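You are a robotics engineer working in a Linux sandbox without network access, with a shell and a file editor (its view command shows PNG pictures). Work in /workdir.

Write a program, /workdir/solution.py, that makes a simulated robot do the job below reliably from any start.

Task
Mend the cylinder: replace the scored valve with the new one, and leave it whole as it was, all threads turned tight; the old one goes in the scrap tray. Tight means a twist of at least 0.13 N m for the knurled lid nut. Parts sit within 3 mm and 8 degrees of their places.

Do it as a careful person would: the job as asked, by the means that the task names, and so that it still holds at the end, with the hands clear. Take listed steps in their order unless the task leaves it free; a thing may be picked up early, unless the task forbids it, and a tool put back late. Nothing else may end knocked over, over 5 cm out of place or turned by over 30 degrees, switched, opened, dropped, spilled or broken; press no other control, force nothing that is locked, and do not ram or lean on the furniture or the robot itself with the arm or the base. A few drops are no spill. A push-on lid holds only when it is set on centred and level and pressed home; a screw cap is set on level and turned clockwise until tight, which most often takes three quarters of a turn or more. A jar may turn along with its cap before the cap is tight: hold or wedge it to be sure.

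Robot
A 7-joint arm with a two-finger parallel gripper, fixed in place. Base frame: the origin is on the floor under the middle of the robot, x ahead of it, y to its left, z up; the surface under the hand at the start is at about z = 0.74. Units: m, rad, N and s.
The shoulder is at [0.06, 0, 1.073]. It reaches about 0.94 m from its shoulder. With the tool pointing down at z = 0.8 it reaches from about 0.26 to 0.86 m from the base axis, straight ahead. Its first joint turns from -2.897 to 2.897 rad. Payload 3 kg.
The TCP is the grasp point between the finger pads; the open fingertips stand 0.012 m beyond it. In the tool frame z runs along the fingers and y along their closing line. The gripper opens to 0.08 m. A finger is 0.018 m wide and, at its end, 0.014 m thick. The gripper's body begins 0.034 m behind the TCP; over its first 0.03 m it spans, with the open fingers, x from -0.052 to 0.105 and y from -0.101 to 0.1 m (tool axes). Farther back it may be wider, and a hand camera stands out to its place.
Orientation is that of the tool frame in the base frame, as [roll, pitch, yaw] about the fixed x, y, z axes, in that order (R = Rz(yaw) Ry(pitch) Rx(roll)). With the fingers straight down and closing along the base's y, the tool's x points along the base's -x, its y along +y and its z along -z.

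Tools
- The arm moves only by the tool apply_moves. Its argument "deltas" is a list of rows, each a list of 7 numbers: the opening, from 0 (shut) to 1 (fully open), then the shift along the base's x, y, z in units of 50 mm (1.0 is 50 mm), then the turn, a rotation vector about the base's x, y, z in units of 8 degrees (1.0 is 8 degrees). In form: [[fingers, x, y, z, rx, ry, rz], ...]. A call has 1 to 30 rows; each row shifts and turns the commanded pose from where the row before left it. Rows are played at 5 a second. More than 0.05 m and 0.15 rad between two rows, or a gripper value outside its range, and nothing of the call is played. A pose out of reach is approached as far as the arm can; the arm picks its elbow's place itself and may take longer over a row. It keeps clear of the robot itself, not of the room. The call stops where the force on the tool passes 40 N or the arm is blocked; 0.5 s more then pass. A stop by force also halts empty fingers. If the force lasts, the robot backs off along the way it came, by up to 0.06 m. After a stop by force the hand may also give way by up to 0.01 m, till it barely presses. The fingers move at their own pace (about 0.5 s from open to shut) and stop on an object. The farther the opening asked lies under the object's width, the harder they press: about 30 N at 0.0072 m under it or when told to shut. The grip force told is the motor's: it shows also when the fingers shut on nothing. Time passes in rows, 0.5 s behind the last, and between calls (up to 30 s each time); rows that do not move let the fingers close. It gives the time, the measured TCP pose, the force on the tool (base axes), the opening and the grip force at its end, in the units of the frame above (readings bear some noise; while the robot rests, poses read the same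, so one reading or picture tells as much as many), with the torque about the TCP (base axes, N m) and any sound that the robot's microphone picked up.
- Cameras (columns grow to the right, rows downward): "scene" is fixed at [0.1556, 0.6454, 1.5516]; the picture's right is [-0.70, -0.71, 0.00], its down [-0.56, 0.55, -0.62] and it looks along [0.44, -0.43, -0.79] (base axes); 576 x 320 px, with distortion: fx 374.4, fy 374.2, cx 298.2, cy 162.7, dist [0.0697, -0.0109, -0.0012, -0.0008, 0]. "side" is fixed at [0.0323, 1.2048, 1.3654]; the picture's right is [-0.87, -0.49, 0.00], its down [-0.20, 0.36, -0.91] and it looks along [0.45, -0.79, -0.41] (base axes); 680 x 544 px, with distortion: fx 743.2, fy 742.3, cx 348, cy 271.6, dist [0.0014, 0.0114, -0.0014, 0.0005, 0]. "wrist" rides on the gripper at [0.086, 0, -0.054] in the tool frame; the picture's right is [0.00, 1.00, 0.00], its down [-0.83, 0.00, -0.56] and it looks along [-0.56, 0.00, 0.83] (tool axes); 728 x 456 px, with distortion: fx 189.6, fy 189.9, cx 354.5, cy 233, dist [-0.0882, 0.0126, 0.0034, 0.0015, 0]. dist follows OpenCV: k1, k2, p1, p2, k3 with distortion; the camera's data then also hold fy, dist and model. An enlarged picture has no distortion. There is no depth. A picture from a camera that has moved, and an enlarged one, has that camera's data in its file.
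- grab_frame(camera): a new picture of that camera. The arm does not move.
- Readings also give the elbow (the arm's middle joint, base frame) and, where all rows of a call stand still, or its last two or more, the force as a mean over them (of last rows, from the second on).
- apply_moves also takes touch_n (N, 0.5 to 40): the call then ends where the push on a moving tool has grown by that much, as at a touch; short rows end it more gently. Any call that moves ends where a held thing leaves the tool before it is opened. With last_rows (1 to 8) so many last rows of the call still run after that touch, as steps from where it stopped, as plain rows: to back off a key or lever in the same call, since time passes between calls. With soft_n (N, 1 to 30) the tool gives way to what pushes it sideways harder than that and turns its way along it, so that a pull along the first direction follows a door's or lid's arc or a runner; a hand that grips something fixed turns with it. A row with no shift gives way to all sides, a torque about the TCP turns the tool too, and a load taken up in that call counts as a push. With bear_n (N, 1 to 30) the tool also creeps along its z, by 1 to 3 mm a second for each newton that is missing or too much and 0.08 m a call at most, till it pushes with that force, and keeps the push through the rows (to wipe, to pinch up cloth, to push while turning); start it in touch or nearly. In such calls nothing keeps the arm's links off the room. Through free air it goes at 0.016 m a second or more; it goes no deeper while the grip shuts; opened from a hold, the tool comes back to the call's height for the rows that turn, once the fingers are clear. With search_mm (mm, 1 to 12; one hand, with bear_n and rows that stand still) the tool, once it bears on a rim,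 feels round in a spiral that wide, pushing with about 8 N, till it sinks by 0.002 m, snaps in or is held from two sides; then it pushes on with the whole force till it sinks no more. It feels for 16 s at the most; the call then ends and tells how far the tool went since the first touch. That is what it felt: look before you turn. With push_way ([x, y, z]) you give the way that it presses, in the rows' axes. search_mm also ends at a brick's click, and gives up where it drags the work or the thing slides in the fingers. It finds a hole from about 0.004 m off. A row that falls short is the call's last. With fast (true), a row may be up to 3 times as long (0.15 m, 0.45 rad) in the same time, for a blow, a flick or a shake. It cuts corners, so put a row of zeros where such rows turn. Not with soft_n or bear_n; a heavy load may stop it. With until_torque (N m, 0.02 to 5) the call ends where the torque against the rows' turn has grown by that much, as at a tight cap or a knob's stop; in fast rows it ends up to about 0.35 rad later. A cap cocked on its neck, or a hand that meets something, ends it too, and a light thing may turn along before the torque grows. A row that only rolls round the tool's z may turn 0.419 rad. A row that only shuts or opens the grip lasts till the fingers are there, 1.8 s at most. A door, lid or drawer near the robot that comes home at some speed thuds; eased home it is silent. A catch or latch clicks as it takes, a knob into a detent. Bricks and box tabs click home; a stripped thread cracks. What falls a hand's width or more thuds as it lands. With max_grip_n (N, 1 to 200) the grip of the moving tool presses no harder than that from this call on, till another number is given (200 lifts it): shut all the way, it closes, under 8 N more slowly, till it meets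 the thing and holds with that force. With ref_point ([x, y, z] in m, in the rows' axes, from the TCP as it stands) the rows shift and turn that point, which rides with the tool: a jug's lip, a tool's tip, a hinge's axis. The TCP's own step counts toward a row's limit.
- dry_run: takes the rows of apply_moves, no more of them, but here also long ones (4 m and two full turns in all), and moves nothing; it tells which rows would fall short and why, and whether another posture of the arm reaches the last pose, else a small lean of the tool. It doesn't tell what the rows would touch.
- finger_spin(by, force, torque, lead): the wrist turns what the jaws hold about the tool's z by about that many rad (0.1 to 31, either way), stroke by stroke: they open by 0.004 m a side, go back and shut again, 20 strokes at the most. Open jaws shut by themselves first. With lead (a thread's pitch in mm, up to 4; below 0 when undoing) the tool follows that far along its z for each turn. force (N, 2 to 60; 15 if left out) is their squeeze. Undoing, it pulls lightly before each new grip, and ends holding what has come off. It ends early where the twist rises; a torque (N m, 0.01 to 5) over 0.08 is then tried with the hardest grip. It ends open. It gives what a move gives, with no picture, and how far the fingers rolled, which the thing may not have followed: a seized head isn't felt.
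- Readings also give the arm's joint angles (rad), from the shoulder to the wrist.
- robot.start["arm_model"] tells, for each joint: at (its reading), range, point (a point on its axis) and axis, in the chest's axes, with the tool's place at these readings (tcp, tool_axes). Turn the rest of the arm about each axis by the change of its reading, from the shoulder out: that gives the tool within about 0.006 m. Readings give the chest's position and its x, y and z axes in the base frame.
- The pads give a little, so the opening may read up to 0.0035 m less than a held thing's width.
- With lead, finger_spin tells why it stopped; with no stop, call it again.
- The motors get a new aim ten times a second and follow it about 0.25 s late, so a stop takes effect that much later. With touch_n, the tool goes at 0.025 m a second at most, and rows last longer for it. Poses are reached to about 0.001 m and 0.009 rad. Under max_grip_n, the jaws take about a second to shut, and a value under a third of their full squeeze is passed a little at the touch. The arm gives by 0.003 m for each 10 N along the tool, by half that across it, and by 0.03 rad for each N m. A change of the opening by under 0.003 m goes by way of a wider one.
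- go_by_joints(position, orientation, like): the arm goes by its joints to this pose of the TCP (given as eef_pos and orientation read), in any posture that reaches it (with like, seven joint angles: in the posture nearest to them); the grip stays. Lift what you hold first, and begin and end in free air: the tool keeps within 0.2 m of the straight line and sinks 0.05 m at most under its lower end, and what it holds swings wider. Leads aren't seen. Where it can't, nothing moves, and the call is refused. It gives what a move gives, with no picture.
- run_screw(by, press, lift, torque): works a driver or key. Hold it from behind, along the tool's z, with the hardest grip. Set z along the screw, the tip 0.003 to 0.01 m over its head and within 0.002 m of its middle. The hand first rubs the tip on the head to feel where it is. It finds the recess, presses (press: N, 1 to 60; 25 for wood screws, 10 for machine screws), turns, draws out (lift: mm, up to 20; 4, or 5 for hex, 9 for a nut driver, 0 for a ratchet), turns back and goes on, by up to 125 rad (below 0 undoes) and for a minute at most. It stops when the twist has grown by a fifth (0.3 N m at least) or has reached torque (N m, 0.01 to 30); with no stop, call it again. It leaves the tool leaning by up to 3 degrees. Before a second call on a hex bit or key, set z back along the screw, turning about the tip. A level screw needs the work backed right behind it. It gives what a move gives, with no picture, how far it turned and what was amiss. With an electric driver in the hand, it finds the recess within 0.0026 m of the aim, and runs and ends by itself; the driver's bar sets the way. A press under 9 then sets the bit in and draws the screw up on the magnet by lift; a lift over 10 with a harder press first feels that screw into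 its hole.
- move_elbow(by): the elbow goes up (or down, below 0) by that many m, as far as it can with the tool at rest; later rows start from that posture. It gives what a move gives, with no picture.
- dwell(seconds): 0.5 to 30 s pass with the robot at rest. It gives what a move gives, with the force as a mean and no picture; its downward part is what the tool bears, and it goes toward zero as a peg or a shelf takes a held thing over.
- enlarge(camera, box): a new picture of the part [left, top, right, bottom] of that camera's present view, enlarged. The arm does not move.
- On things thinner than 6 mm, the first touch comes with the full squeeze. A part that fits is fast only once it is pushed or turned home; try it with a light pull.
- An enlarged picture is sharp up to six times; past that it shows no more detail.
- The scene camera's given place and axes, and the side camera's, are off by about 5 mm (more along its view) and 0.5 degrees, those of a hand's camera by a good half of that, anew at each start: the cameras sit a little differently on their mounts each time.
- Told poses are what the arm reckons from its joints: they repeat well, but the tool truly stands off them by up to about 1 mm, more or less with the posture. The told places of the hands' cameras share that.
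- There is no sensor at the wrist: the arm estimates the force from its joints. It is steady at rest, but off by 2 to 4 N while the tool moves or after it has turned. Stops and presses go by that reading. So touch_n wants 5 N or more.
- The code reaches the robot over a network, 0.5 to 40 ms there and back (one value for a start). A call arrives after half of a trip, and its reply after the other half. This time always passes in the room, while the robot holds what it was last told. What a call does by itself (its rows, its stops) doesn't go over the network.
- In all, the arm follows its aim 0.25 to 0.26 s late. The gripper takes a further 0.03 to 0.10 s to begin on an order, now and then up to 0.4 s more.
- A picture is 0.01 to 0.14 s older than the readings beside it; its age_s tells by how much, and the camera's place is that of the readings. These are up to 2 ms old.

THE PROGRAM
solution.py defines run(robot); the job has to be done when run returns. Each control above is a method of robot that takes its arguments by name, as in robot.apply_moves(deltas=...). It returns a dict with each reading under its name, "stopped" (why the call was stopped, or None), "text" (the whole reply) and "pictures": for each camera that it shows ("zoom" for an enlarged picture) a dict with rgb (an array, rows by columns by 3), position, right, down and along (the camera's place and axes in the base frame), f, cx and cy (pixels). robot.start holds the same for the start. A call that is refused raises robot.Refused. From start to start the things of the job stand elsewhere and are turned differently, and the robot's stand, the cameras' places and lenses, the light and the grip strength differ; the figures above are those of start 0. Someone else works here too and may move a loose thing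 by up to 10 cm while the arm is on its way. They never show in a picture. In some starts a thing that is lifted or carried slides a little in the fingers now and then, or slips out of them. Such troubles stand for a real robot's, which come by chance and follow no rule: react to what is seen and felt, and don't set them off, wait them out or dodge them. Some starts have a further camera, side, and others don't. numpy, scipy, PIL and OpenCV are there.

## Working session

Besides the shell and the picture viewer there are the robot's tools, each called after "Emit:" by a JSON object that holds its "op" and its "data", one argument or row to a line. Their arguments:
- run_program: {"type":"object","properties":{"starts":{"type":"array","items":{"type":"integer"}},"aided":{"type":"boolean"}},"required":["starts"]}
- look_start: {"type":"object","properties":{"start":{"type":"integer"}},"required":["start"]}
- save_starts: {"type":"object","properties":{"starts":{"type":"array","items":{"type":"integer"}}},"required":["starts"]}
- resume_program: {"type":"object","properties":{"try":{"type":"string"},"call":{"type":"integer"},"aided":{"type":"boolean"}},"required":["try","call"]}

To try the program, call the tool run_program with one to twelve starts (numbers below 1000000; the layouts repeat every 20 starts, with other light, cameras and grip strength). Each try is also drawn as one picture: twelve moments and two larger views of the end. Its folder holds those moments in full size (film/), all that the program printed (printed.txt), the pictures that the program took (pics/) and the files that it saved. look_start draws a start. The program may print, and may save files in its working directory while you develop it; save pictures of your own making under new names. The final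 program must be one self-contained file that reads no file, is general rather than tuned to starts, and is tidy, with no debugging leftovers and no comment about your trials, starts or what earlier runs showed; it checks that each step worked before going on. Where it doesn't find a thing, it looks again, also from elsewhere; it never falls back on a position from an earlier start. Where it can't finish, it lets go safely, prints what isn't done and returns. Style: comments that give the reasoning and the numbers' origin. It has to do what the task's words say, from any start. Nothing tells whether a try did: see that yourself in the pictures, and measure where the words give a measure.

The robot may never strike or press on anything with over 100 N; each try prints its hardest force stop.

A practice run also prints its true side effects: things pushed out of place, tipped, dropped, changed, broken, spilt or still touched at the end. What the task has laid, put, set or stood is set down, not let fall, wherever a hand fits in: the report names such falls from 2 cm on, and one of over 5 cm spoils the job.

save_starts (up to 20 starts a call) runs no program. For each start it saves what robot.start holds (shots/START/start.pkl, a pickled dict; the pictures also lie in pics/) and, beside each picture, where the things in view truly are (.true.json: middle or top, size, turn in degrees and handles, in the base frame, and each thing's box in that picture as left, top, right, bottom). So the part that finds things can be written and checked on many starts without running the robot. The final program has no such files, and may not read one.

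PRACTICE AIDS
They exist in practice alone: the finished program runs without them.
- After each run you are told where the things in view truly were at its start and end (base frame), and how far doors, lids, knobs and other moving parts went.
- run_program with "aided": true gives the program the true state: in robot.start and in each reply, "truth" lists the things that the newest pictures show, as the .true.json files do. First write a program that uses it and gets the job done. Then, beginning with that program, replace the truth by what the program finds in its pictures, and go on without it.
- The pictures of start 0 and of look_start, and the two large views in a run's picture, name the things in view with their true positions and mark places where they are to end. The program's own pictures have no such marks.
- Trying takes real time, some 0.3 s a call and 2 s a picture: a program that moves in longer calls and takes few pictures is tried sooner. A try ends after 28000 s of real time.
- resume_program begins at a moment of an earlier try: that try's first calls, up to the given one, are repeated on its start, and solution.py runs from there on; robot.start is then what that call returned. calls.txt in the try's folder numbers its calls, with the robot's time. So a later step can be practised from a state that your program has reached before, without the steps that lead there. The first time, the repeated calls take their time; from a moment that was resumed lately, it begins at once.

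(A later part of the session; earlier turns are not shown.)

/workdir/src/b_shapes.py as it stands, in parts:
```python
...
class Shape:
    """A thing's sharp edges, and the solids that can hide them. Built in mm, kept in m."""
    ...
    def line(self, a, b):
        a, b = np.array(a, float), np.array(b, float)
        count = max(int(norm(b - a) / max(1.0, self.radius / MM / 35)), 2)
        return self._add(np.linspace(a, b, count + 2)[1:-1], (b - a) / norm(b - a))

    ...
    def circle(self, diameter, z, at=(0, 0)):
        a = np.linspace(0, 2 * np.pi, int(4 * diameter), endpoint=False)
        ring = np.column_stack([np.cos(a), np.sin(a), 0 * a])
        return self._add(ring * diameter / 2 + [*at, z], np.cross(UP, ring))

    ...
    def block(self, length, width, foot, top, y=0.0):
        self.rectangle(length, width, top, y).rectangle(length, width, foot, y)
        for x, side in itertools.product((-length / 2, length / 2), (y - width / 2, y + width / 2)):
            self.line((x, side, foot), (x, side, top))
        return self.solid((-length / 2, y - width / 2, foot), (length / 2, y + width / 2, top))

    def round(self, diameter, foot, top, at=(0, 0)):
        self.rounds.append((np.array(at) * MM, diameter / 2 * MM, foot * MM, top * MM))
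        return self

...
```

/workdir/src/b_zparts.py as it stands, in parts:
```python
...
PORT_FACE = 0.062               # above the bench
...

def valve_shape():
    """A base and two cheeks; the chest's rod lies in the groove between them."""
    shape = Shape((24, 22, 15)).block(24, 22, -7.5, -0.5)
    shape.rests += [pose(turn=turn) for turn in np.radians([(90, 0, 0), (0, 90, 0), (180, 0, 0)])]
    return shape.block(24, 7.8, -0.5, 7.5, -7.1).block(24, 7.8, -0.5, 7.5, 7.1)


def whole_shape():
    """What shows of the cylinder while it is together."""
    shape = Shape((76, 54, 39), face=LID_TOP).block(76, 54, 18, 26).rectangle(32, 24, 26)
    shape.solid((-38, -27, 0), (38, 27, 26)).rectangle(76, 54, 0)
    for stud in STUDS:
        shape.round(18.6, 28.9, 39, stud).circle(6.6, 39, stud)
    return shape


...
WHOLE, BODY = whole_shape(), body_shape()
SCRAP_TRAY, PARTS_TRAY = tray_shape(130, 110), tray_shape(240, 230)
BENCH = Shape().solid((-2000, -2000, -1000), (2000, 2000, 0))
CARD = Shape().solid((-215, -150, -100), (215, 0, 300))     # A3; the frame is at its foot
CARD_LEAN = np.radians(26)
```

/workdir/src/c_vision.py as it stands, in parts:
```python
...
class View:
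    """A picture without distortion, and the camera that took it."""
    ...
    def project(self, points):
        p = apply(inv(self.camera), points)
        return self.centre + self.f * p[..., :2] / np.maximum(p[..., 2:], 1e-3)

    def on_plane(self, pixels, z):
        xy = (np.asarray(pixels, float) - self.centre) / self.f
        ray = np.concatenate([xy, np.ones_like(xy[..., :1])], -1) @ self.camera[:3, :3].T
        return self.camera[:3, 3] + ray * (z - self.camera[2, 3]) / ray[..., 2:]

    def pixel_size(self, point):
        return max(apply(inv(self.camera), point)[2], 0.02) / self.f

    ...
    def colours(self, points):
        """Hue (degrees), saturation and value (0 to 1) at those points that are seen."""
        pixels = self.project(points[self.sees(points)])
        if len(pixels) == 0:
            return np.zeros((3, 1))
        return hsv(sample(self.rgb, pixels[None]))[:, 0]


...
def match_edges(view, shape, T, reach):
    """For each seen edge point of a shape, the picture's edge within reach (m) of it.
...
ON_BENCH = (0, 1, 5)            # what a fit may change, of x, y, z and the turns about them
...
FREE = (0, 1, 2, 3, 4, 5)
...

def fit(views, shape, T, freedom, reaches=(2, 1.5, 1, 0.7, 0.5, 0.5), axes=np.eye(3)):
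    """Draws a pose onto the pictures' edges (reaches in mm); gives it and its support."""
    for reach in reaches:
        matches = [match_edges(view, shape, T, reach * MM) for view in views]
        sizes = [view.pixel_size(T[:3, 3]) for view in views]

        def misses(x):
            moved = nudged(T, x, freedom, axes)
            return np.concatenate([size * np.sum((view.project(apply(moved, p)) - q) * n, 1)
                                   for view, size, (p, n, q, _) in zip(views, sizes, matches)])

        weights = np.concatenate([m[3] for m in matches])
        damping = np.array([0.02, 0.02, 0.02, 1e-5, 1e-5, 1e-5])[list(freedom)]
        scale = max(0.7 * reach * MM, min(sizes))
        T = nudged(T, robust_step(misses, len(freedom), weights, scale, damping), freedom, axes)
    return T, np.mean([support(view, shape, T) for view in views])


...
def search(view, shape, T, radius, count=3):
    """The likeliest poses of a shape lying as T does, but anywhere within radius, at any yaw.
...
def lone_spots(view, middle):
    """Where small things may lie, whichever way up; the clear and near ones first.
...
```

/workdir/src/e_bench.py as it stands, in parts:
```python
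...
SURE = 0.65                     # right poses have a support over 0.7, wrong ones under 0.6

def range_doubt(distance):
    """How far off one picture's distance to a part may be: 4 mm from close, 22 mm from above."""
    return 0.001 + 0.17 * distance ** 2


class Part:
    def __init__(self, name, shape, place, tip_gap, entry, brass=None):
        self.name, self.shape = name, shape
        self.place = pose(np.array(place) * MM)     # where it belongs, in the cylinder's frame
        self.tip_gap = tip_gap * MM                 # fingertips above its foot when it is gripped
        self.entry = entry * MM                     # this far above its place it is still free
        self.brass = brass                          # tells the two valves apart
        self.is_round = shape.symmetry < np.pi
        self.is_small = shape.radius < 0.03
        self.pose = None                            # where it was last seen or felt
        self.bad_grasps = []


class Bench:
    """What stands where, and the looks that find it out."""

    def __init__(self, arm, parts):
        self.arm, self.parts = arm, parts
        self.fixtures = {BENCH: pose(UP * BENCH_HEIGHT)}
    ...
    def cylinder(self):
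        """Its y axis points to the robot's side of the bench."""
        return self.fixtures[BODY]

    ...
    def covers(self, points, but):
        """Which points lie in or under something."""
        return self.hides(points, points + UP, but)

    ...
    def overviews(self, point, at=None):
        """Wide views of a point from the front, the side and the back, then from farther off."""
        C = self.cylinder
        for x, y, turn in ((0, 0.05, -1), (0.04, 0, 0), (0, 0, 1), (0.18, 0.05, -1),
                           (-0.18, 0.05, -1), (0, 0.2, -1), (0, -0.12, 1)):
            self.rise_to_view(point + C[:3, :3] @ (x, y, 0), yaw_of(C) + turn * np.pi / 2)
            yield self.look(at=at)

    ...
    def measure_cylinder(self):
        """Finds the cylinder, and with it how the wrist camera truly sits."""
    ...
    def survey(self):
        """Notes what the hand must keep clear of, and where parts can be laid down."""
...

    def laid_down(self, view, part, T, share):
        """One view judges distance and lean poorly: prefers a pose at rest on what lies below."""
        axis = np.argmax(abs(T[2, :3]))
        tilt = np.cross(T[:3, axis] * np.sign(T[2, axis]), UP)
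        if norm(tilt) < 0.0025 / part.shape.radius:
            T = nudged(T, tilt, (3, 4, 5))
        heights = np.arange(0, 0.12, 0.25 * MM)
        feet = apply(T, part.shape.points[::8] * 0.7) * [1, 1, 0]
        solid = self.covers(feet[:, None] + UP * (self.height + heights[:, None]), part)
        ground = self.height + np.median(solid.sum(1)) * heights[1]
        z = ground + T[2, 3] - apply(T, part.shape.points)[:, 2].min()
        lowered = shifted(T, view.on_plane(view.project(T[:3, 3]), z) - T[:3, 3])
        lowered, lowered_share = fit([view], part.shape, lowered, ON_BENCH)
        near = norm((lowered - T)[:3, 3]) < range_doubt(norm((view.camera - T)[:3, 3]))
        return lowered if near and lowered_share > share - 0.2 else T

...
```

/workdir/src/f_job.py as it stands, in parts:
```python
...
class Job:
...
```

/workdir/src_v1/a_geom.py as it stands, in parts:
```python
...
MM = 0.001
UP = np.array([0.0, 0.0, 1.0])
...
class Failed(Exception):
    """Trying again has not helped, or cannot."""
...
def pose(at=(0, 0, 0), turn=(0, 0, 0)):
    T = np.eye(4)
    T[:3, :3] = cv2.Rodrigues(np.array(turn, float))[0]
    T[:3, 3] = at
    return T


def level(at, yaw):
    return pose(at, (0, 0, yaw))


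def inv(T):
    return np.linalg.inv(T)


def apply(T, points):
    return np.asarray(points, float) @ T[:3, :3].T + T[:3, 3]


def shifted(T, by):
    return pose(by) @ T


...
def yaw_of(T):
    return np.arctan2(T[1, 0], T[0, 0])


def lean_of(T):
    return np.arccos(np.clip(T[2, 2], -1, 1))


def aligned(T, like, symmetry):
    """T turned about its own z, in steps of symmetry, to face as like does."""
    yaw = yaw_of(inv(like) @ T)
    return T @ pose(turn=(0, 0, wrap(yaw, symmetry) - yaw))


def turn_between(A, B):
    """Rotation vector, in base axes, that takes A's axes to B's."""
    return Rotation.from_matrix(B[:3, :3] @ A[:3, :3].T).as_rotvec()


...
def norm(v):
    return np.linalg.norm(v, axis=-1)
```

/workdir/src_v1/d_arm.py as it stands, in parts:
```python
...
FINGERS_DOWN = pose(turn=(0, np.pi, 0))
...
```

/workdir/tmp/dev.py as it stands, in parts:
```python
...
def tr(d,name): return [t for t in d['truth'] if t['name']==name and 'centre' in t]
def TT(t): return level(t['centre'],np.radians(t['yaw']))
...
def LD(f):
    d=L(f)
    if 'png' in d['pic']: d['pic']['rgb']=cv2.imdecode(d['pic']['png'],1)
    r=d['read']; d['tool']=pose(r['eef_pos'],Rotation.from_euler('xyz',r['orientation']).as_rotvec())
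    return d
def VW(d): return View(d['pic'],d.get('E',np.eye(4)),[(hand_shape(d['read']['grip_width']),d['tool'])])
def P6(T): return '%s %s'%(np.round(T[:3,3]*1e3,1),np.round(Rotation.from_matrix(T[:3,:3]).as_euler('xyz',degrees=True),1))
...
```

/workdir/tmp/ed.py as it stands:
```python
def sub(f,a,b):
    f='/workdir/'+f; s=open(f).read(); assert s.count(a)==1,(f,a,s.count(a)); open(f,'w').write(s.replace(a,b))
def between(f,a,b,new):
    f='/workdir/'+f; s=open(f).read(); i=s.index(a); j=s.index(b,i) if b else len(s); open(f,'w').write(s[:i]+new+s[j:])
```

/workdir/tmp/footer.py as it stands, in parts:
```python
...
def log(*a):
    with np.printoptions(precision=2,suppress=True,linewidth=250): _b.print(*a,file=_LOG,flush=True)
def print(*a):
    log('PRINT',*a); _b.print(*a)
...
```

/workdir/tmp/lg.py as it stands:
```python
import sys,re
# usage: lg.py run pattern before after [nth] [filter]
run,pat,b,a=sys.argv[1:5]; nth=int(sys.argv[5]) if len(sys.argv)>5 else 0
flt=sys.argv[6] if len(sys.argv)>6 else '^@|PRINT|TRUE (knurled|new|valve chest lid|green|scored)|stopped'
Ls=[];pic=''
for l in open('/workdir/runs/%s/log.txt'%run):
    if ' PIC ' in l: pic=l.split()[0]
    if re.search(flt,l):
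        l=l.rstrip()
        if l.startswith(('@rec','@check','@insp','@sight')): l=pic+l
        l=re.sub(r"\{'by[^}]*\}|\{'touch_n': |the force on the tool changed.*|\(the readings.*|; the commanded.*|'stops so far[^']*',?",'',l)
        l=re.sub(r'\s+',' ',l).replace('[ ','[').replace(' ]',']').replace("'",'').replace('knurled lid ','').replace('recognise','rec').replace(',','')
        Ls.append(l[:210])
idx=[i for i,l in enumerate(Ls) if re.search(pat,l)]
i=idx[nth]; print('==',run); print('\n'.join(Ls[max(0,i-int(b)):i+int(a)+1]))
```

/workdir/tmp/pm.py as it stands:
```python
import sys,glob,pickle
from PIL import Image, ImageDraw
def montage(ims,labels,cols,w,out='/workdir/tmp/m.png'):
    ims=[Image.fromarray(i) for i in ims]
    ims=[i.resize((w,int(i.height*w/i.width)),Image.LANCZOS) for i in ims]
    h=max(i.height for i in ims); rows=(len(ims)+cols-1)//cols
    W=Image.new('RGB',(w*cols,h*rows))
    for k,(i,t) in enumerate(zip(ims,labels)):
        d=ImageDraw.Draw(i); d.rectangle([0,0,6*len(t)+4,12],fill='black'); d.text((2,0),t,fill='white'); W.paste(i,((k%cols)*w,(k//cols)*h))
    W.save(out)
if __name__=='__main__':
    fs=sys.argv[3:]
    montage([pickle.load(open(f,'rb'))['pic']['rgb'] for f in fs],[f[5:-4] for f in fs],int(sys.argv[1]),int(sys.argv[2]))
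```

View /workdir/tmp/m.png

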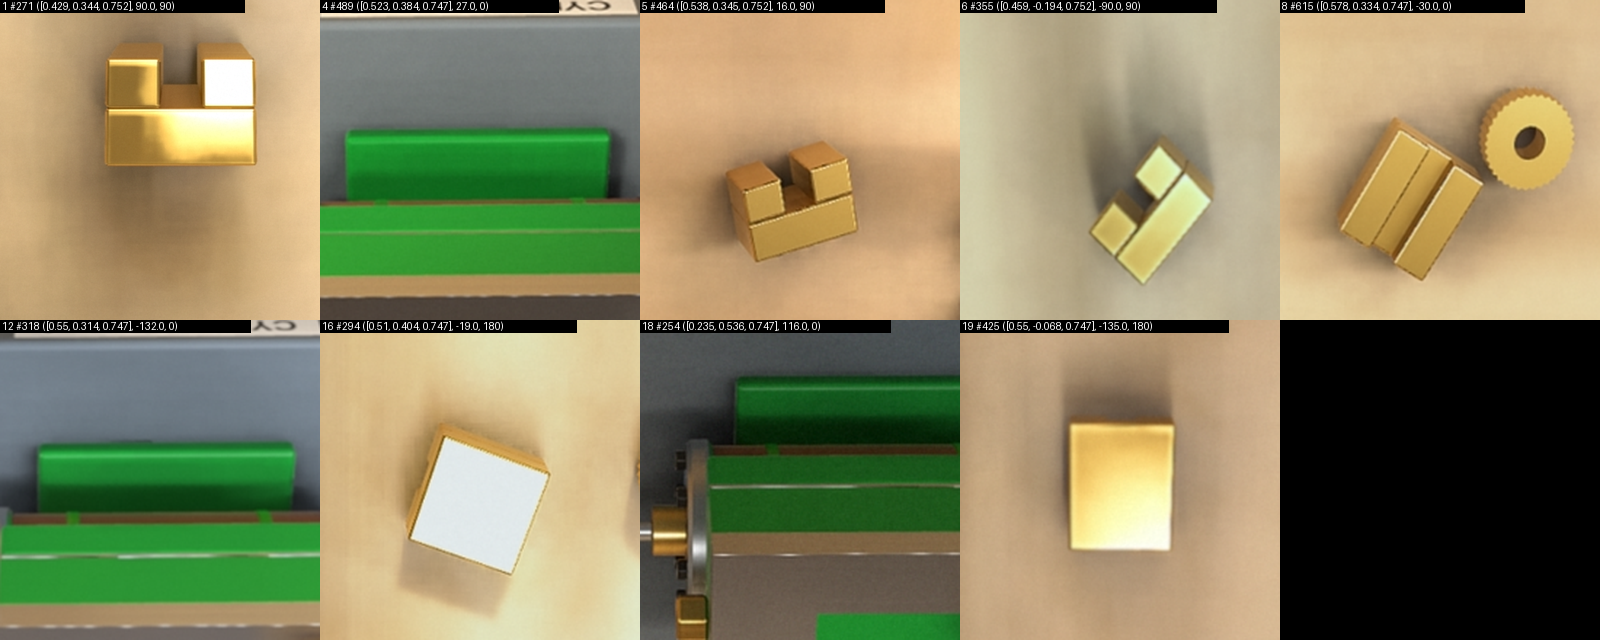

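```bash
cd /workdir && python - <<'E'
exec(open('tmp/ed.py').read())
between('src/e_bench.py','\n\ndef range_doubt','\n\nclass Part','')
between('src/e_bench.py','    def laid_down',None,'''    def ground(self, points, but):
        """The height of the top of whatever stands at these points, found by halving."""
        z = np.full(len(points), self.height + 0.06)
        for step in 0.032 / 2 ** np.arange(11):
            z += np.where(self.covers(np.column_stack([points[:, :2], z]), but), step, -step)
        return z

    def clearance(self, part, T):
        """How far the part's lowest point would be above what is under most of it."""
        ground = self.ground(apply(T, part.shape.points[::8] * 0.7), part)
        return apply(T, part.shape.points)[:, 2].min() - np.median(ground)

    def matches(self, view, part, near, radius):
        """Poses that the part may have within radius of a pose, each with a weight.

        One view judges distance and lean poorly, so poses at rest on a surface count most.
        """
        shape, pixel = part.shape, view.project(near[:3, 3])
        around = near[:3, 3] + radius * np.array([*itertools.product((-1, 0, 1), (-1, 0, 1), [0])])
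        resting = []
        for ground, rest in itertools.product(np.unique(self.ground(around, part)), shape.rests):
            at = view.on_plane(pixel, ground - apply(rest, shape.points)[:, 2].min())
            resting += [fit([view], shape, guess, ON_BENCH)
                        for guess in search(view, shape, pose(at) @ rest, radius, count=2)]
        resting.append(fit([view], shape, shifted(near, -UP * self.clearance(part, near)), ON_BENCH))
        resting.sort(key=lambda found: -found[1])
        for T, share in resting:
            if share > SURE and abs(self.clearance(part, T)) < MM:
                yield T, share, 1.0
        for start in (near, *(T for T, _ in resting[:3])):
            T, share = fit([view], shape, start, FREE, (3, 2, 1.5, 1, 0.7, 0.5, 0.5))
            if share > SURE and -MM - shape.radius * np.sin(2 * lean_of(T)) ** 2 \\
                    < self.clearance(part, T) < 0.04:
                yield T, share, 0.7

    def recognise(self, part, near, radius):
        """Looks closely for the part; gives the best match's support and pose, or 0 and None."""
        shape = part.shape
        view = self.look(near[:3, 3], shape.radius + radius, at=part)
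        best, found = 0, (0, None)
        for T, share, weight in self.matches(view, part, near, radius):
            merit = weight * edge_length(view, shape, T)
            if merit > best and part.looks(view, T) and not self.is_other(view, T[:3, 3], part):
                if part.is_round and abs(T[2, 2]) < 0.98:
                    T = T @ pose(turn=(0, 0, np.arctan2(-T[2, 1], -T[2, 0])))   # y level, to grip
                elif lean_of(T) < 0.5:
                    T = aligned(T, near, shape.symmetry)
                best, found = merit, (share, T)
        return found

    def is_other(self, view, point, part):
        """Whether what is seen at this point is another small part, known to lie there."""
        return part.is_small and any(
            norm(view.on_plane(view.project(point), other.pose[2, 3]) - other.pose[:3, 3]) < 0.011
            and not self.covers(other.pose[:3, 3] + UP * 0.012, other)
            for other in self.parts if other is not part and other.is_small and other.pose is not None)

    def sight(self, part):
        """Whether the part is about where it should be, as seen from where the hand is."""
        _, T = self.recognise(part, part.pose, 0.012)
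        if T is not None:
            part.pose = T
        return T is not None

    def find(self, part):
        """Searches round where the part last was, or else round the cylinder."""
        last = self.cylinder if part.pose is None else part.pose
        middle = np.r_[last[:2, 3], self.height + part.shape.size[2] / 2]
        best = 0
        for view in self.overviews(middle, at=part):
            # The cylinder does not screen here, since the part may lie on top of it.
            view.screens = [view.screens[0]] + [s for s in view.screens if s[0] is CARD]
            points = [p for p in lone_spots(view, middle) if not self.is_other(view, p, part)][:8]
            if not part.is_small:
                points[:0] = [T[:3, 3] for T in search(view, part.shape, pose(middle), 0.3)]
            for point in [*points, (self.cylinder @ part.place)[:3, 3]]:
                # It lies where the line of sight first comes down on something.
                ray = np.array([view.on_plane(view.project(point), self.height + z)
                                for z in np.arange(0.12, -0.002, -MM)])
                at = ray[self.covers(ray - UP * part.shape.size[2] / 2, part).argmax()]
                share, T = self.recognise(part, level(at, yaw_of(last)),
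                                          0.02 if part.is_small else 0.039)
                if share > best:
                    best, part.pose = share, T
                if best > SURE + 0.1:
                    return
        if not best:
            raise Failed(f"the {part.name} is not to be seen")
''')
sub('src/e_bench.py',"""        self.bad_grasps = []
""","""        self.bad_grasps = []

    def looks(self, view, T):
        \"\"\"Whether the colours at T suit the part. Brass is a full yellow, or it glares.\"\"\"
        hue, saturation, value = view.colours(apply(T, self.shape.points * 0.75))
        brass = np.mean((abs(hue - 45) < 27) & (saturation > 0.4) | (value > 0.85))
        return self.brass is None or (brass > 0.6 if self.brass else brass < 0.4)
""")
sub('src/c_vision.py','''def fit(views''','''def edge_length(view, shape, T):
    """The mm of edge that a pose explains, less those that it wrongly expects.

    A plain side of a thing matches some of the edges of its other sides, so that the
    support alone cannot tell which way up it lies.
    """
    local, _, _, strength = match_edges(view, shape, T, 0.45 * MM)
    cells = np.round(view.project(apply(T, local)) * view.pixel_size(T[:3, 3]) / MM)
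    _, cell, count = np.unique(cells, axis=0, return_inverse=True, return_counts=True)
    return np.sum((2 * strength - 1) / count[cell.ravel()])


def fit(views''')
E
cat > tmp/bench.py <<'E'
exec(open('/workdir/tmp/dev.py').read())
for f in ('e_bench','f_job'): exec(compile(open('/workdir/src/%s.py'%f).read(),f,'exec'))
import re,warnings; warnings.filterwarnings('ignore')
NUM=r'-?\d+\.?\d*(?:e-?\d+)?'
def PP(v): return pose(np.array(v[:3])*MM,Rotation.from_euler('xyz',v[3:6],degrees=True).as_rotvec())
def nums(l): return [float(x) for x in re.findall(NUM,l)]
class FakeArm(Arm):
    def __init__(s,r): s.mount=pose((0.086,0,-0.054))
    def look(s,*a,**k): return VW(s.d)
    def reaches(s,stops): return True
    def use(s,d): s.d=d; s.reading=d['read']; s.aim=s.tool
Arm=FakeArm
def setup(run):
    job=Job(None); b=job.bench; txt=open('/workdir/runs/%s/log.txt'%run).read()
    C=PP(nums(re.search('@measure_cylinder.*',txt)[0])); b.fixtures={BODY:C,BENCH:shifted(C,-UP*PORT_FACE)}
    for sh,k in ((PARTS_TRAY,'0.24'),(SCRAP_TRAY,'0.13')): b.fixtures[sh]=PP(nums(re.search('@spot_tray %s(.*)'%k,txt)[1]))
    v=nums(re.search('@survey(.*)',txt)[1])
    if len(v)>3: b.fixtures[CARD]=PP(v)@pose(turn=(CARD_LEAN,0,0))
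    for p in (*job.nuts,job.lid,job.chest,job.old): p.pose=C@p.place
    return job,txt
TN={'nut':'knurled lid nut','new valve':'new valve','lid':'valve chest lid','chest':'green valve chest','scored valve':'scored valve'}
def bench_run(run):
    job,txt=setup(run); out=[]; seen=set()
    for m in re.finditer(r'#(\d+) PIC (\S*)\n(?:.*TRUE.*\n)*@recognise ([a-z ]+) (\[.*?\])',txt):
        n,name,pt=int(m[1]),m[3],np.array(nums(m[4]))*MM; far='find' in m[2]
        key=(name,far,*np.round(pt/0.004)); 
        if key in seen: continue
        seen.add(key)
        d=LD('/workdir/runs/%s/v%03d.pkl'%(run,n)); job.arm.use(d); v=VW(d); part=job.nuts[0] if name=='nut' else job.new
        nuts=tr(d,TN['nut']); on=[t for t in nuts if norm(TT(t)[:3,3]-(job.bench.cylinder@job.nuts[1].place)[:3,3])<.006]
        job.nuts[1].pose=job.bench.cylinder@job.nuts[1].place if on or len(nuts)<2 else None
        job.new.pose=job.nuts[0].pose=None
        o=tr(d,'new valve') if name=='nut' else [t for t in nuts if t not in on]
        if o: (job.new if name=='nut' else job.nuts[0]).pose=TT(o[0])
        ts=[t for t in tr(d,TN[name]) if t not in on]; r=0.02 if far else 0.012
        dist=lambda t: abs(v.on_plane(v.project(pt),t['centre'][2])-t['centre']).max()
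        t=min(ts,key=dist,default=None); exp=t is not None and dist(t)<r and abs(t['centre'][2]-pt[2])<0.03
        t0=time.time(); share,T=job.bench.recognise(part,pose(pt),r); dt=time.time()-t0
        if T is None: res='MISS' if exp else 'none'
        elif t is None or norm(T[:3,3]-t['centre'])>0.015: res='FALSE'
        elif abs(np.degrees(lean_of(T))-t['tilt'])>8 or norm(T[:3,3]-t['centre'])>0.005 or (t['tilt']==90 and name!='nut' and abs(t['centre'][2]-.7515)<.001 and (abs(T[2,0])>.7)!=(t['centre'][2]>.7515)): res='WRONG'
        else: res='ok'
        out.append((res,run,n,name,far,round(float(share),2),T is not None and P6(T),t and (t['centre'],t['yaw'],t['tilt']),round(dt,1)))
    return out
if __name__=='__main__' and len(sys.argv)>1:
    from multiprocessing import Pool; from collections import Counter
    cv2.setNumThreads(1)
    R=sum(Pool(2).map(bench_run,[f.split('/')[-1] for f in sorted(glob.glob('/workdir/runs/'+sys.argv[1]))]),[])
    print(Counter((r[0],r[3],r[4]) for r in R)); print('time',np.percentile([r[-1] for r in R],[50,90,100]))
    for far in (0,1):
        for nm in ('nut','new valve'): print(nm,far,np.percentile([r[5] for r in R if r[0]=='ok' and r[4]==far and r[3]==nm],[0,10,50]))
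    for r in R:
        if r[0].isupper(): print(*r)
E
OMP_NUM_THREADS=1 timeout 560 python tmp/bench.py '012_*' | cut -c1-400
```

```text
Counter({('none', 'new valve', True): 91, ('ok', 'new valve', False): 71, ('ok', 'nut', False): 70, ('none', 'nut', False): 57, ('ok', 'new valve', True): 35, ('none', 'nut', True): 33, ('none', 'new valve', False): 28, ('ok', 'nut', True): 27, ('FALSE', 'nut', True): 9, ('MISS', 'new valve', True): 6, ('FALSE', 'nut', False): 4, ('WRONG', 'new valve', False): 4, ('WRONG', 'new valve', True): 2, (
time [0.6 1.7 2.9]
nut 0 [0.69 0.78 0.83]
new valve 0 [0.76 0.86 0.91]
nut 1 [0.68 0.7  0.91]
new valve 1 [0.67 0.7  0.75]
MISS 012_start1 216 new valve False 0.0 False ([0.619, 0.662, 0.753], 35.0, 1) 0.6
FALSE 012_start1 359 nut True 0.66 [593.3 386.4 844.9] [180.   89.3  90.6] ([0.493, 0.456, 0.749], -15.0, 90) 0.4
FALSE 012_start1 396 nut True 0.7 [620.5 391.5 859.1] [-180.    86.3    0.4] ([0.493, 0.456, 0.749], -15.0, 90) 0.4
FALSE 012_start1 398 nut True 0.72 [610.1 335.1 795.4] [-0.2 90.   0. ] ([0.493, 0.456, 0.749], -15.0, 90) 1.5
FALSE 012_start1 402 nut True 0.73 [857.  702.3 758.9] [ -0.   61.5 121.1] ([0.493, 0.456, 0.749], -15.0, 90) 0.4
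FALSE 012_start1 410 nut True 0.75 [610.1 335.  795.4] [-0. 90.  0.] ([0.493, 0.456, 0.749], -15.0, 90) 1.2
MISS 012_start12 312 new valve True 0.0 False ([0.55, 0.314, 0.747], -132.0, 0) 0.6
FALSE 012_start13 301 nut True 0.84 [623.  297.6 827.7] [ 0.  43.5 -0.2] ([0.574, 0.233, 0.762], -90.0, 0) 0.5
FALSE 012_start16 180 nut False 0.66 [504.3 455.2 756. ] [  -0.    48.1 -103.9] ([0.508, 0.468, 0.746], 65.0, 180) 0.4
FALSE 012_start18 294 nut False 0.72 [274.1 619.  844. ] [180.   81.3  45.4] ([0.235, 0.502, 0.749], -89.0, 90) 1.1
FALSE 012_start18 344 nut True 0.69 [271.2 629.9 858.5] [ -0.   85.9 135.2] ([0.235, 0.502, 0.749], -89.0, 90) 0.9
WRONG 012_start19 43 new valve True 0.84 [619.  -92.  748.8] [106.4   0.3  31. ] ([0.618, -0.092, 0.747], 31.0, 0) 0.6
FALSE 012_start19 287 nut True 0.97 [ 778.2 -209.9  766.5] [ -0.   39.7 -45. ] ([0.578, -0.107, 0.746], 30.0, 0) 1.2
WRONG 012_start19 383 new valve False 0.72 [550.  -66.3 747.8] [ 0.   0.  45.1] ([0.55, -0.068, 0.747], -135.0, 180) 0.5
MISS 012_start19 405 new valve True 0.0 False ([0.55, -0.068, 0.747], -135.0, 180) 0.5
MISS 012_start19 425 new valve True 0.0 False ([0.55, -0.068, 0.747], -135.0, 180) 0.5
MISS 012_start2 41 new valve True 0.0 False ([0.614, 0.282, 0.747], 12.0, 0) 0.7
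FALSE 012_start4 195 nut False 0.76 [712.6 341.4 849.4] [ 0.  57.6 -0.2] ([0.591, 0.378, 0.746], -104.0, 0) 0.4
MISS 012_start4 322 new valve True 0.0 False ([0.597, 0.338, 0.747], 70.0, 0) 0.6
WRONG 012_start5 179 nut False 0.71 [543.8 395.1 747.1] [0. 0. 0.] ([0.544, 0.398, 0.746], 66.0, 180) 0.4
MISS 012_start5 383 new valve True 0.0 False ([0.519, 0.24, 0.752], 132.0, 90) 0.6
WRONG 012_start6 41 new valve True 0.68 [ 679.3 -387.3  748. ] [180.    0.   51.1] ([0.68, -0.386, 0.747], 51.0, 0) 0.6
FALSE 012_start6 227 nut True 0.66 [ 584.4 -249.2  856.4] [  -0.    87.7 -135. ] ([0.615, -0.139, 0.749], 60.0, 90) 0.9
FALSE 012_start6 250 nut False 0.72 [ 594.9 -233.   837.2] [  0.   84.5 135.1] ([0.615, -0.139, 0.749], 60.0, 90) 1.1
WRONG 012_start8 461 new valve False 0.77 [517.8 301.9 752. ] [-89.5  90.    0. ] ([0.518, 0.303, 0.751], 0.0, 90) 0.5
WRONG 012_start9 433 new valve False 0.93 [513.  432.6 746.6] [  0.    0.  -55.5] ([0.515, 0.428, 0.747], 125.0, 0) 0.5
WRONG 012_start9 453 new valve False 0.69 [513.  235.8 746.6] [  0.    0.  -89.9] ([0.513, 0.227, 0.747], 90.0, 0) 0.5
```

```bash
cd /workdir && cat > tmp/t5.py <<'E'
import sys; sys.argv=sys.argv[:1]
exec(open('/workdir/tmp/bench.py').read())
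S=[]
for run in sorted(glob.glob('runs/012_*')):
    txt=open(run+'/log.txt').read()
    for m in list(re.finditer(r'#(\d+) PIC (\S*)\n(?:.*TRUE.*\n)*@recognise new valve (\[.*?\]) \d (.*)',txt)):
        v=nums(m[4])
        if len(v)<13 or v[6]<0.8: continue
        d=LD(run+'/v%03d.pkl'%int(m[1])); t=tr(d,'new valve'); T=PP(v[7:])
        if t and norm(T[:3,3]-t[0]['centre'])<.005 and abs(np.degrees(lean_of(T))-t[0]['tilt'])<1: S.append((VW(d),T,'find' in m[2]))
S=[s for s in S if s[2]]+[s for s in S if not s[2]][::5]; far=np.array([s[2] for s in S]); print(len(S),far.sum())
def sh(l,w,c,s,top,foot): return Shape((24,22,15)).block(l,w,foot,s).block(l,c,s,top,-(w-c)/2).block(l,c,s,top,(w-c)/2)
def sc(p):
    q=sh(*p); r=np.array([fit([v],q,T,ON_BENCH,(1,.5,.5))[1] for v,T,_ in S]); return r[far].mean(),r[~far].mean()
p=[24,22,7.8,-0.5,7.5,-7.5]
for i,vals in ((3,(-.5,0,.3,.6,1)),(0,(23.4,23.7,24)),(1,(21.4,21.7,22)),(2,(7.2,7.5,7.8,8)),(4,(6.9,7.2,7.5)),(5,(-7.2,-7.5,-7.8))):
    r=[]
    for x in vals: p[i]=x; r.append(sc(p))
    print(i,vals,np.array(r).round(3).tolist()); p[i]=vals[np.argmax(np.sum(r,1))]
print(p)
E
python tmp/t5.py
```

```text
40 22
3 (-0.5, 0, 0.3, 0.6, 1) [[0.795, 0.913], [0.795, 0.948], [0.793, 0.935], [0.784, 0.937], [0.77, 0.95]]
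0 (23.4, 23.7, 24) [[0.81, 0.961], [0.81, 0.958], [0.795, 0.948]]
1 (21.4, 21.7, 22) [[0.82, 0.93], [0.83, 0.957], [0.81, 0.961]]
2 (7.2, 7.5, 7.8, 8) [[0.82, 0.928], [0.831, 0.963], [0.83, 0.957], [0.817, 0.934]]
4 (6.9, 7.2, 7.5) [[0.831, 0.956], [0.832, 0.955], [0.831, 0.963]]
5 (-7.2, -7.5, -7.8) [[0.833, 0.952], [0.831, 0.963], [0.81, 0.959]]
[23.4, 21.7, 7.5, 0, 7.5, -7.5]
```

```bash
cd /workdir && python - <<'E'
src=open('tmp/t5.py').read().split('def sc(p)')[0].replace('[::5]','[::2]')
exec(src)
H=[]
for run in sorted(glob.glob('runs/01[12]_*')):
    txt=open(run+'/log.txt').read()
    for m in re.finditer(r'#(\d+) PIC (\S*take>check_hold\S*)\n(?:.*TRUE.*\n)*@check_hold (new|scored) valve (.*)',txt):
        v=nums(m[4])
        if abs(v[5])<4 and abs(v[4])<4 and abs(v[6])<4 and v[3]<10.5:
            d=LD(run+'/v%03d.pkl'%int(m[1])); H.append((VW(d),d['tool'],PP(v[1:])@inv(FINGERS_DOWN)))
print(len(H))
for p in ([24,22,7.8,-.5,7.5,-7.5],[23.6,21.7,7.5,0,7.5,-7.5],[23.7,21.7,7.5,0.3,7.4,-7.4],[23.6,21.6,7.5,0.5,7.3,-7.3],[23.8,21.8,7.6,0.5,7.4,-7.4]):
    q=sh(*p); R=[]
    for v,T,f in S:
        if f or lean_of(T)>.1: continue
        A=fit([v],q,T,ON_BENCH)[0]; B,s=fit([v],q,A,FREE); tool=v.screens[0][1]
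        R.append([*(tool[:3,:3].T@(B-A)[:3,3]*1e3),*np.degrees(tool[:3,:3].T@turn_between(A,B)),s])
    print(p,'\n bench',np.median(R,0),np.std(R,0))
    R=[]
    for v,tool,h in H:
        B,s=fit([v],q,tool@h,FREE); R.append(nums(P6(inv(tool)@B@FINGERS_DOWN))+[s])
    print(' hand ',np.median(R,0),np.std(R,0))
E
```

```text
67 22
29
[24, 22, 7.8, -0.5, 7.5, -7.5] 
 bench [-0.95  0.02  1.52 -0.3   1.19 -0.06  0.96] [0.68 0.08 0.92 0.65 1.04 0.43 0.03]
 hand  [-0.1  -0.3   8.7  -0.1   1.3   0.    0.93] [0.83 0.52 1.04 0.37 0.5  0.47 0.02]
[23.6, 21.7, 7.5, 0, 7.5, -7.5] 
 bench [-0.04  0.01  0.12 -0.12  0.14 -0.05  0.98] [0.63 0.06 0.75 0.77 1.42 0.48 0.02]
 hand  [ 0.5  -0.2   8.3  -0.4   0.7  -0.2   0.95] [0.84 0.56 1.03 0.75 0.57 0.68 0.02]
[23.7, 21.7, 7.5, 0.3, 7.4, -7.4] 
 bench [-0.08  0.01  0.22 -0.09  0.97 -0.03  0.98] [0.6  0.07 0.71 0.79 1.3  0.42 0.02]
 hand  [ 0.8  -0.3   8.1  -0.3   0.9   0.    0.97] [0.84 0.58 1.03 0.65 0.34 0.65 0.02]
[23.6, 21.6, 7.5, 0.5, 7.3, -7.3] 
 bench [ 0.32 -0.01 -0.37  0.14  0.72  0.06  0.98] [0.58 0.06 0.73 0.8  1.21 0.4  0.02]
 hand  [ 1.4  -0.3   7.6  -0.3   1.   -0.1   0.97] [0.82 0.58 1.03 0.67 0.31 0.68 0.01]
[23.8, 21.8, 7.6, 0.5, 7.4, -7.4] 
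 bench [-0.32 -0.    0.49 -0.19  0.65 -0.03  0.98] [0.55 0.11 0.72 0.87 1.31 0.62 0.02]
 hand  [ 0.5  -0.2   8.2  -0.3   1.   -0.2   0.97] [0.81 0.57 1.03 0.58 0.31 0.68 0.01]
```

```bash
cd /workdir && python - <<'E'
exec(open('tmp/ed.py').read())
between('src/b_zparts.py','def valve_shape','def whole_shape','''def valve_shape():
    """A base and two cheeks, with the chest's rod between them; drawn halfway up its bevels."""
    shape = Shape((24, 22, 15)).block(23.6, 21.7, -7.5, 0)
    shape.rests += [pose(turn=turn) for turn in np.radians([(90, 0, 0), (0, 90, 0), (180, 0, 0)])]
    return shape.block(23.6, 7.5, 0, 7.5, -7.1).block(23.6, 7.5, 0, 7.5, 7.1)


''')
between('src/e_bench.py',"            if share > SURE and -MM - shape.radius","    def recognise",'''            # Propped on something, it may be off the ground by as much as its lean makes up.
            gap = self.clearance(part, T)
            slack = 0.0015 + 0.5 * shape.radius * abs(np.sin(2 * lean_of(T)))
            if share > SURE + 0.1 and (abs(gap) < slack or lean_of(T) < 0.2 and 0 < gap < 0.04):
                yield T, share, 0.7

''')
sub('tmp/bench.py',"round(dt,1)))","T is not None and round(float(edge_length(job.bench.look(at=part),part.shape,T))),round(dt,1)))")
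sub('tmp/bench.py',"[0,10,50]))","[0,10,50]),np.percentile([r[-2] for r in R if r[0]=='ok' and r[4]==far and r[3]==nm],[0,10,50]))")
E
OMP_NUM_THREADS=1 timeout 560 python tmp/bench.py '012_*' | cut -c1-400
```

```text
Counter({('none', 'new valve', True): 91, ('ok', 'new valve', False): 74, ('ok', 'nut', False): 70, ('none', 'nut', False): 61, ('none', 'nut', True): 40, ('ok', 'new valve', True): 37, ('none', 'new valve', False): 28, ('ok', 'nut', True): 27, ('WRONG', 'new valve', True): 4, ('FALSE', 'nut', True): 2, ('MISS', 'new valve', True): 2, ('WRONG', 'new valve', False): 2, ('WRONG', 'nut', False): 1})
time [0.6 1.4 1.9]
nut 0 [0.69 0.78 0.83] [40.  62.5 72.5]
new valve 0 [0.85 0.91 0.97] [ 88.  115.3 172. ]
nut 1 [0.68 0.7  0.91] [46.  47.6 94. ]
new valve 1 [0.67 0.74 0.81] [ 52.   81.6 120. ]
FALSE 012_start1 398 nut True 0.72 [610.1 335.1 795.4] [-0.2 90.   0. ] ([0.493, 0.456, 0.749], -15.0, 90) 24 1.4
FALSE 012_start1 410 nut True 0.75 [610.1 335.  795.4] [-0. 90.  0.] ([0.493, 0.456, 0.749], -15.0, 90) 15 1.0
MISS 012_start12 312 new valve True 0.0 False ([0.55, 0.314, 0.747], -132.0, 0) False 0.5
WRONG 012_start13 477 new valve True 0.69 [532.6 274.8 750.1] [90.   0.  95.5] ([0.524, 0.276, 0.751], 95.0, 90) 45 0.5
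WRONG 012_start19 43 new valve True 0.87 [618.3 -91.5 753. ] [106.6   3.4  30.8] ([0.618, -0.092, 0.747], 31.0, 0) 106 0.6
WRONG 012_start19 388 new valve False 0.75 [550.  -66.5 747.8] [ 0.   0.  45.4] ([0.55, -0.068, 0.747], -135.0, 180) 92 0.5
MISS 012_start19 425 new valve True 0.0 False ([0.55, -0.068, 0.747], -135.0, 180) False 0.5
WRONG 012_start4 322 new valve True 0.66 [597.5 337.9 748. ] [180.    0.   71.9] ([0.597, 0.338, 0.747], 70.0, 0) 67 0.6
WRONG 012_start5 179 nut False 0.71 [543.8 395.1 747.1] [0. 0. 0.] ([0.544, 0.398, 0.746], 66.0, 180) 45 0.5
WRONG 012_start8 615 new valve True 0.76 [575.4 329.7 750.8] [ 90.    0.  149.8] ([0.578, 0.334, 0.747], -30.0, 0) 64 1.0
WRONG 012_start9 453 new valve False 0.68 [513.1 235.6 746.6] [  0.    0.  -89.2] ([0.513, 0.227, 0.747], 90.0, 0) 48 0.5
```

```bash
cd /workdir && python - <<'E'
exec(open('tmp/dev.py').read())
ims=[];lab=[]
for s,n,k in ((12,312,110),(19,43,110),(19,388,200),(4,322,110),(5,179,200)):
    d=LD('runs/012_start%d/v%03d.pkl'%(s,n)); im=d['pic']['rgb']
    ims.append(im[228-k:228+k,364-k:364+k]); lab.append('%d #%d'%(s,n))
montage(ims,lab,5,320)
E
python tmp/lg.py 012_start13 'cannot get at the nut' 3 0 0 '^@|PRINT';python tmp/lg.py 012_start6 'cannot get at the nut' 3 0 0 '^@|PRINT'; grep -h "TRUE knurled" runs/012_start6/log.txt | tail -2; grep '^@spot_tray' runs/012_start6/log.txt
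```

```text
== 012_start13
#301@rec nut [599. 293. 833.] 4 ([624.3 292.8 826.6] [-0.2 43.1 -0.8] 0.65 [614. 292.1 836.3] [-0. 43.1 0.5])
#303@rec nut [577. 228. 761.] 4 ([575.9 231.1 760.6] [1.1 0. 134.2] 0.92 [575.1 231.3 761.8] [0. 0. 134.2])
@choose_grasp nut 1.87 [575.1 231.3 779.2] [-0. 44. -90.8] 0.024
PRINT FAILED the hand cannot get at the nut where it lies
== 012_start6
PRINT The nut: it lies otherwise than it seemed to.
#250@rec nut [603. -217. 783.] 5 ([610.5 -210. 783.8] [-0.6 84.5 134.7] 0.97 [610.5 -210. 783.8] [-0. 90. 135.3])
@choose_grasp nut 7.29 [620.5 -219.9 798.4] [20.4 42.1 -30.7] 0.024
PRINT FAILED the hand cannot get at the nut where it lies
      TRUE knurled lid nut 0.617 -0.138 0.75 50.0 92
      TRUE knurled lid nut 0.615 -0.139 0.749 60.0 90
@spot_tray 0.24 [ 777.9 -103.2  744.5] [ 0.   0.  45.2] 0.74 [213.     0.64   0.72]
@spot_tray 0.13 [ 448.7 -408.4  744.5] [ 0.   0.  24.4] 0.59 [51.71  0.78  0.6 ]
```

View /workdir/tmp/m.png

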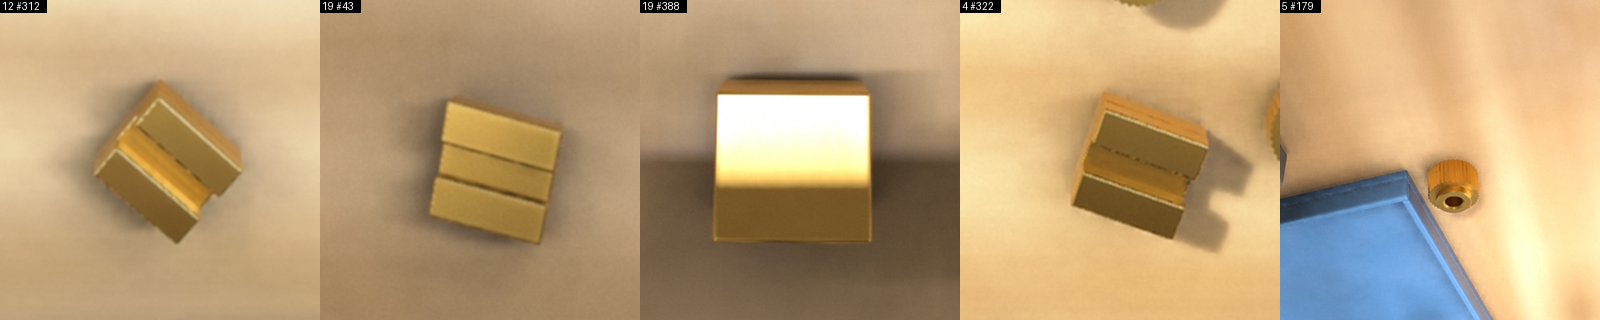

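```bash
cd /workdir && python - <<'E'
exec(open('tmp/dev.py').read())
ims=[];lab=[]; sh=valve_shape()
for s,n,k in ((12,312,70),(19,43,70),(4,322,70),(8,615,80),(13,477,90)):
    d=LD('runs/012_start%d/v%03d.pkl'%(s,n)); v=VW(d); t=tr(d,'new valve')[0]
    g=pose((*t['centre'][:2],.7478)) if t['tilt']==0 else pose(t['centre'])@sh.rests[1]
    T,sc=max((fit([v],sh,g,ON_BENCH) for g in search(v,sh,g,0.02)),key=lambda x:x[1])
    loc,nn,fd,st=match_edges(v,sh,T,.45*MM); c=v.project(T[:3,3]).astype(int)
    im=cv2.resize(v.rgb[c[1]-k:c[1]+k,c[0]-k:c[0]+k],None,fx=3,fy=3,interpolation=cv2.INTER_CUBIC)
    for p,q in zip((v.project(apply(T,loc))-c+k+.5)*3,st): cv2.circle(im,tuple(p.astype(int)),2,(0,255,0) if q>.5 else (255,0,255),-1)
    ims.append(im); lab.append('%d #%d %.2f %d'%(s,n,sc,edge_length(v,sh,T))); print(P6(T),fit([v],sh,T,FREE)[1],P6(fit([v],sh,T,FREE)[0]),v.pixel_size(T[:3,3])*1e3)
montage(ims,lab,5,360)
E
```

```text
[551.4 313.1 747.8] [ 0.   0.  48.5] 0.6557030806236712 [553.4 313.1 739.8] [ 3.1 -0.9 48.8] 0.3201736251735263
[618.4 -92.1 747.8] [ 0.   0.  30.9] 0.7881081478374543 [618.5 -92.5 744.9] [-0.9  0.4 31. ] 0.30771201449598307
[597.3 338.  747.8] [ 0.   0.  71.2] 0.7073642953265236 [598.1 338.1 745.4] [-1.   0.6 70.3] 0.3190197711083967
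[578.7 334.  747.8] [  0.    0.  150.2] 0.8267896933544603 [581. 335. 740.] [ -3.6  -0.3 150. ] 0.3211317806190691
[524.8 273.8 751. ] [90.  -0.  95.4] 0.9035104871980295 [523.3 273.5 755.8] [88.5 -0.3 95.6] 0.3258749708494595
```

View /workdir/tmp/m.png

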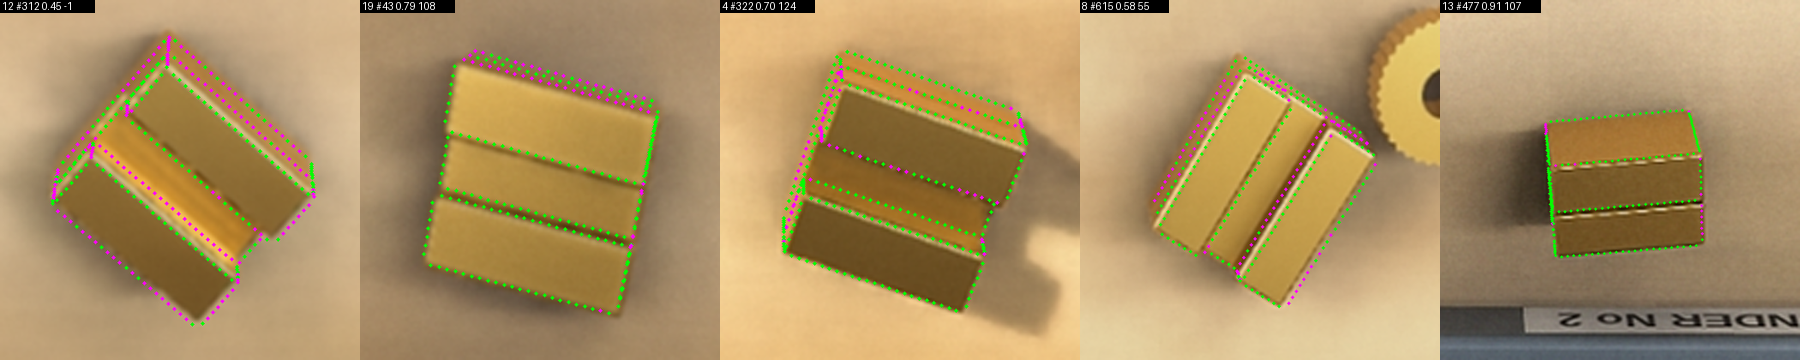

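```bash
cd /workdir && python - <<'E'
import sys
exec(open('tmp/bench.py').read())
ims=[];lab=[]
def wire(v,C,im):
    for lo,hi in BODY.boxes[4:]:
        c=np.array(list(itertools.product(*zip(lo,hi))))
        for a,b in itertools.combinations(c,2):
            if (a!=b).sum()==1 and a[2]==b[2]==hi[2]:
                p=v.project(apply(C,[a,b])).astype(int); cv2.line(im,tuple(p[0]),tuple(p[1]),(255,0,255),1)
    return im
for run,n in (('012_start6',250),('012_start1',398),('012_start13',303),('012_start13',295)):
    job,_=setup(run); 
    try: d=LD('runs/%s/v%03d.pkl'%(run,n))
    except: continue
    v=VW(d); ims.append(wire(v,job.bench.cylinder,v.rgb.copy())); lab.append(str(n))
for run in ('012_start13','012_start6'):
    job,_=setup(run); f=sorted(glob.glob('runs/%s/v*.pkl'%run))[1]; v=View(LD(f)['pic']); ims.append(v.rgb); lab.append(f)
montage(ims,lab,3,620)
E
```

```text
(no output)
```

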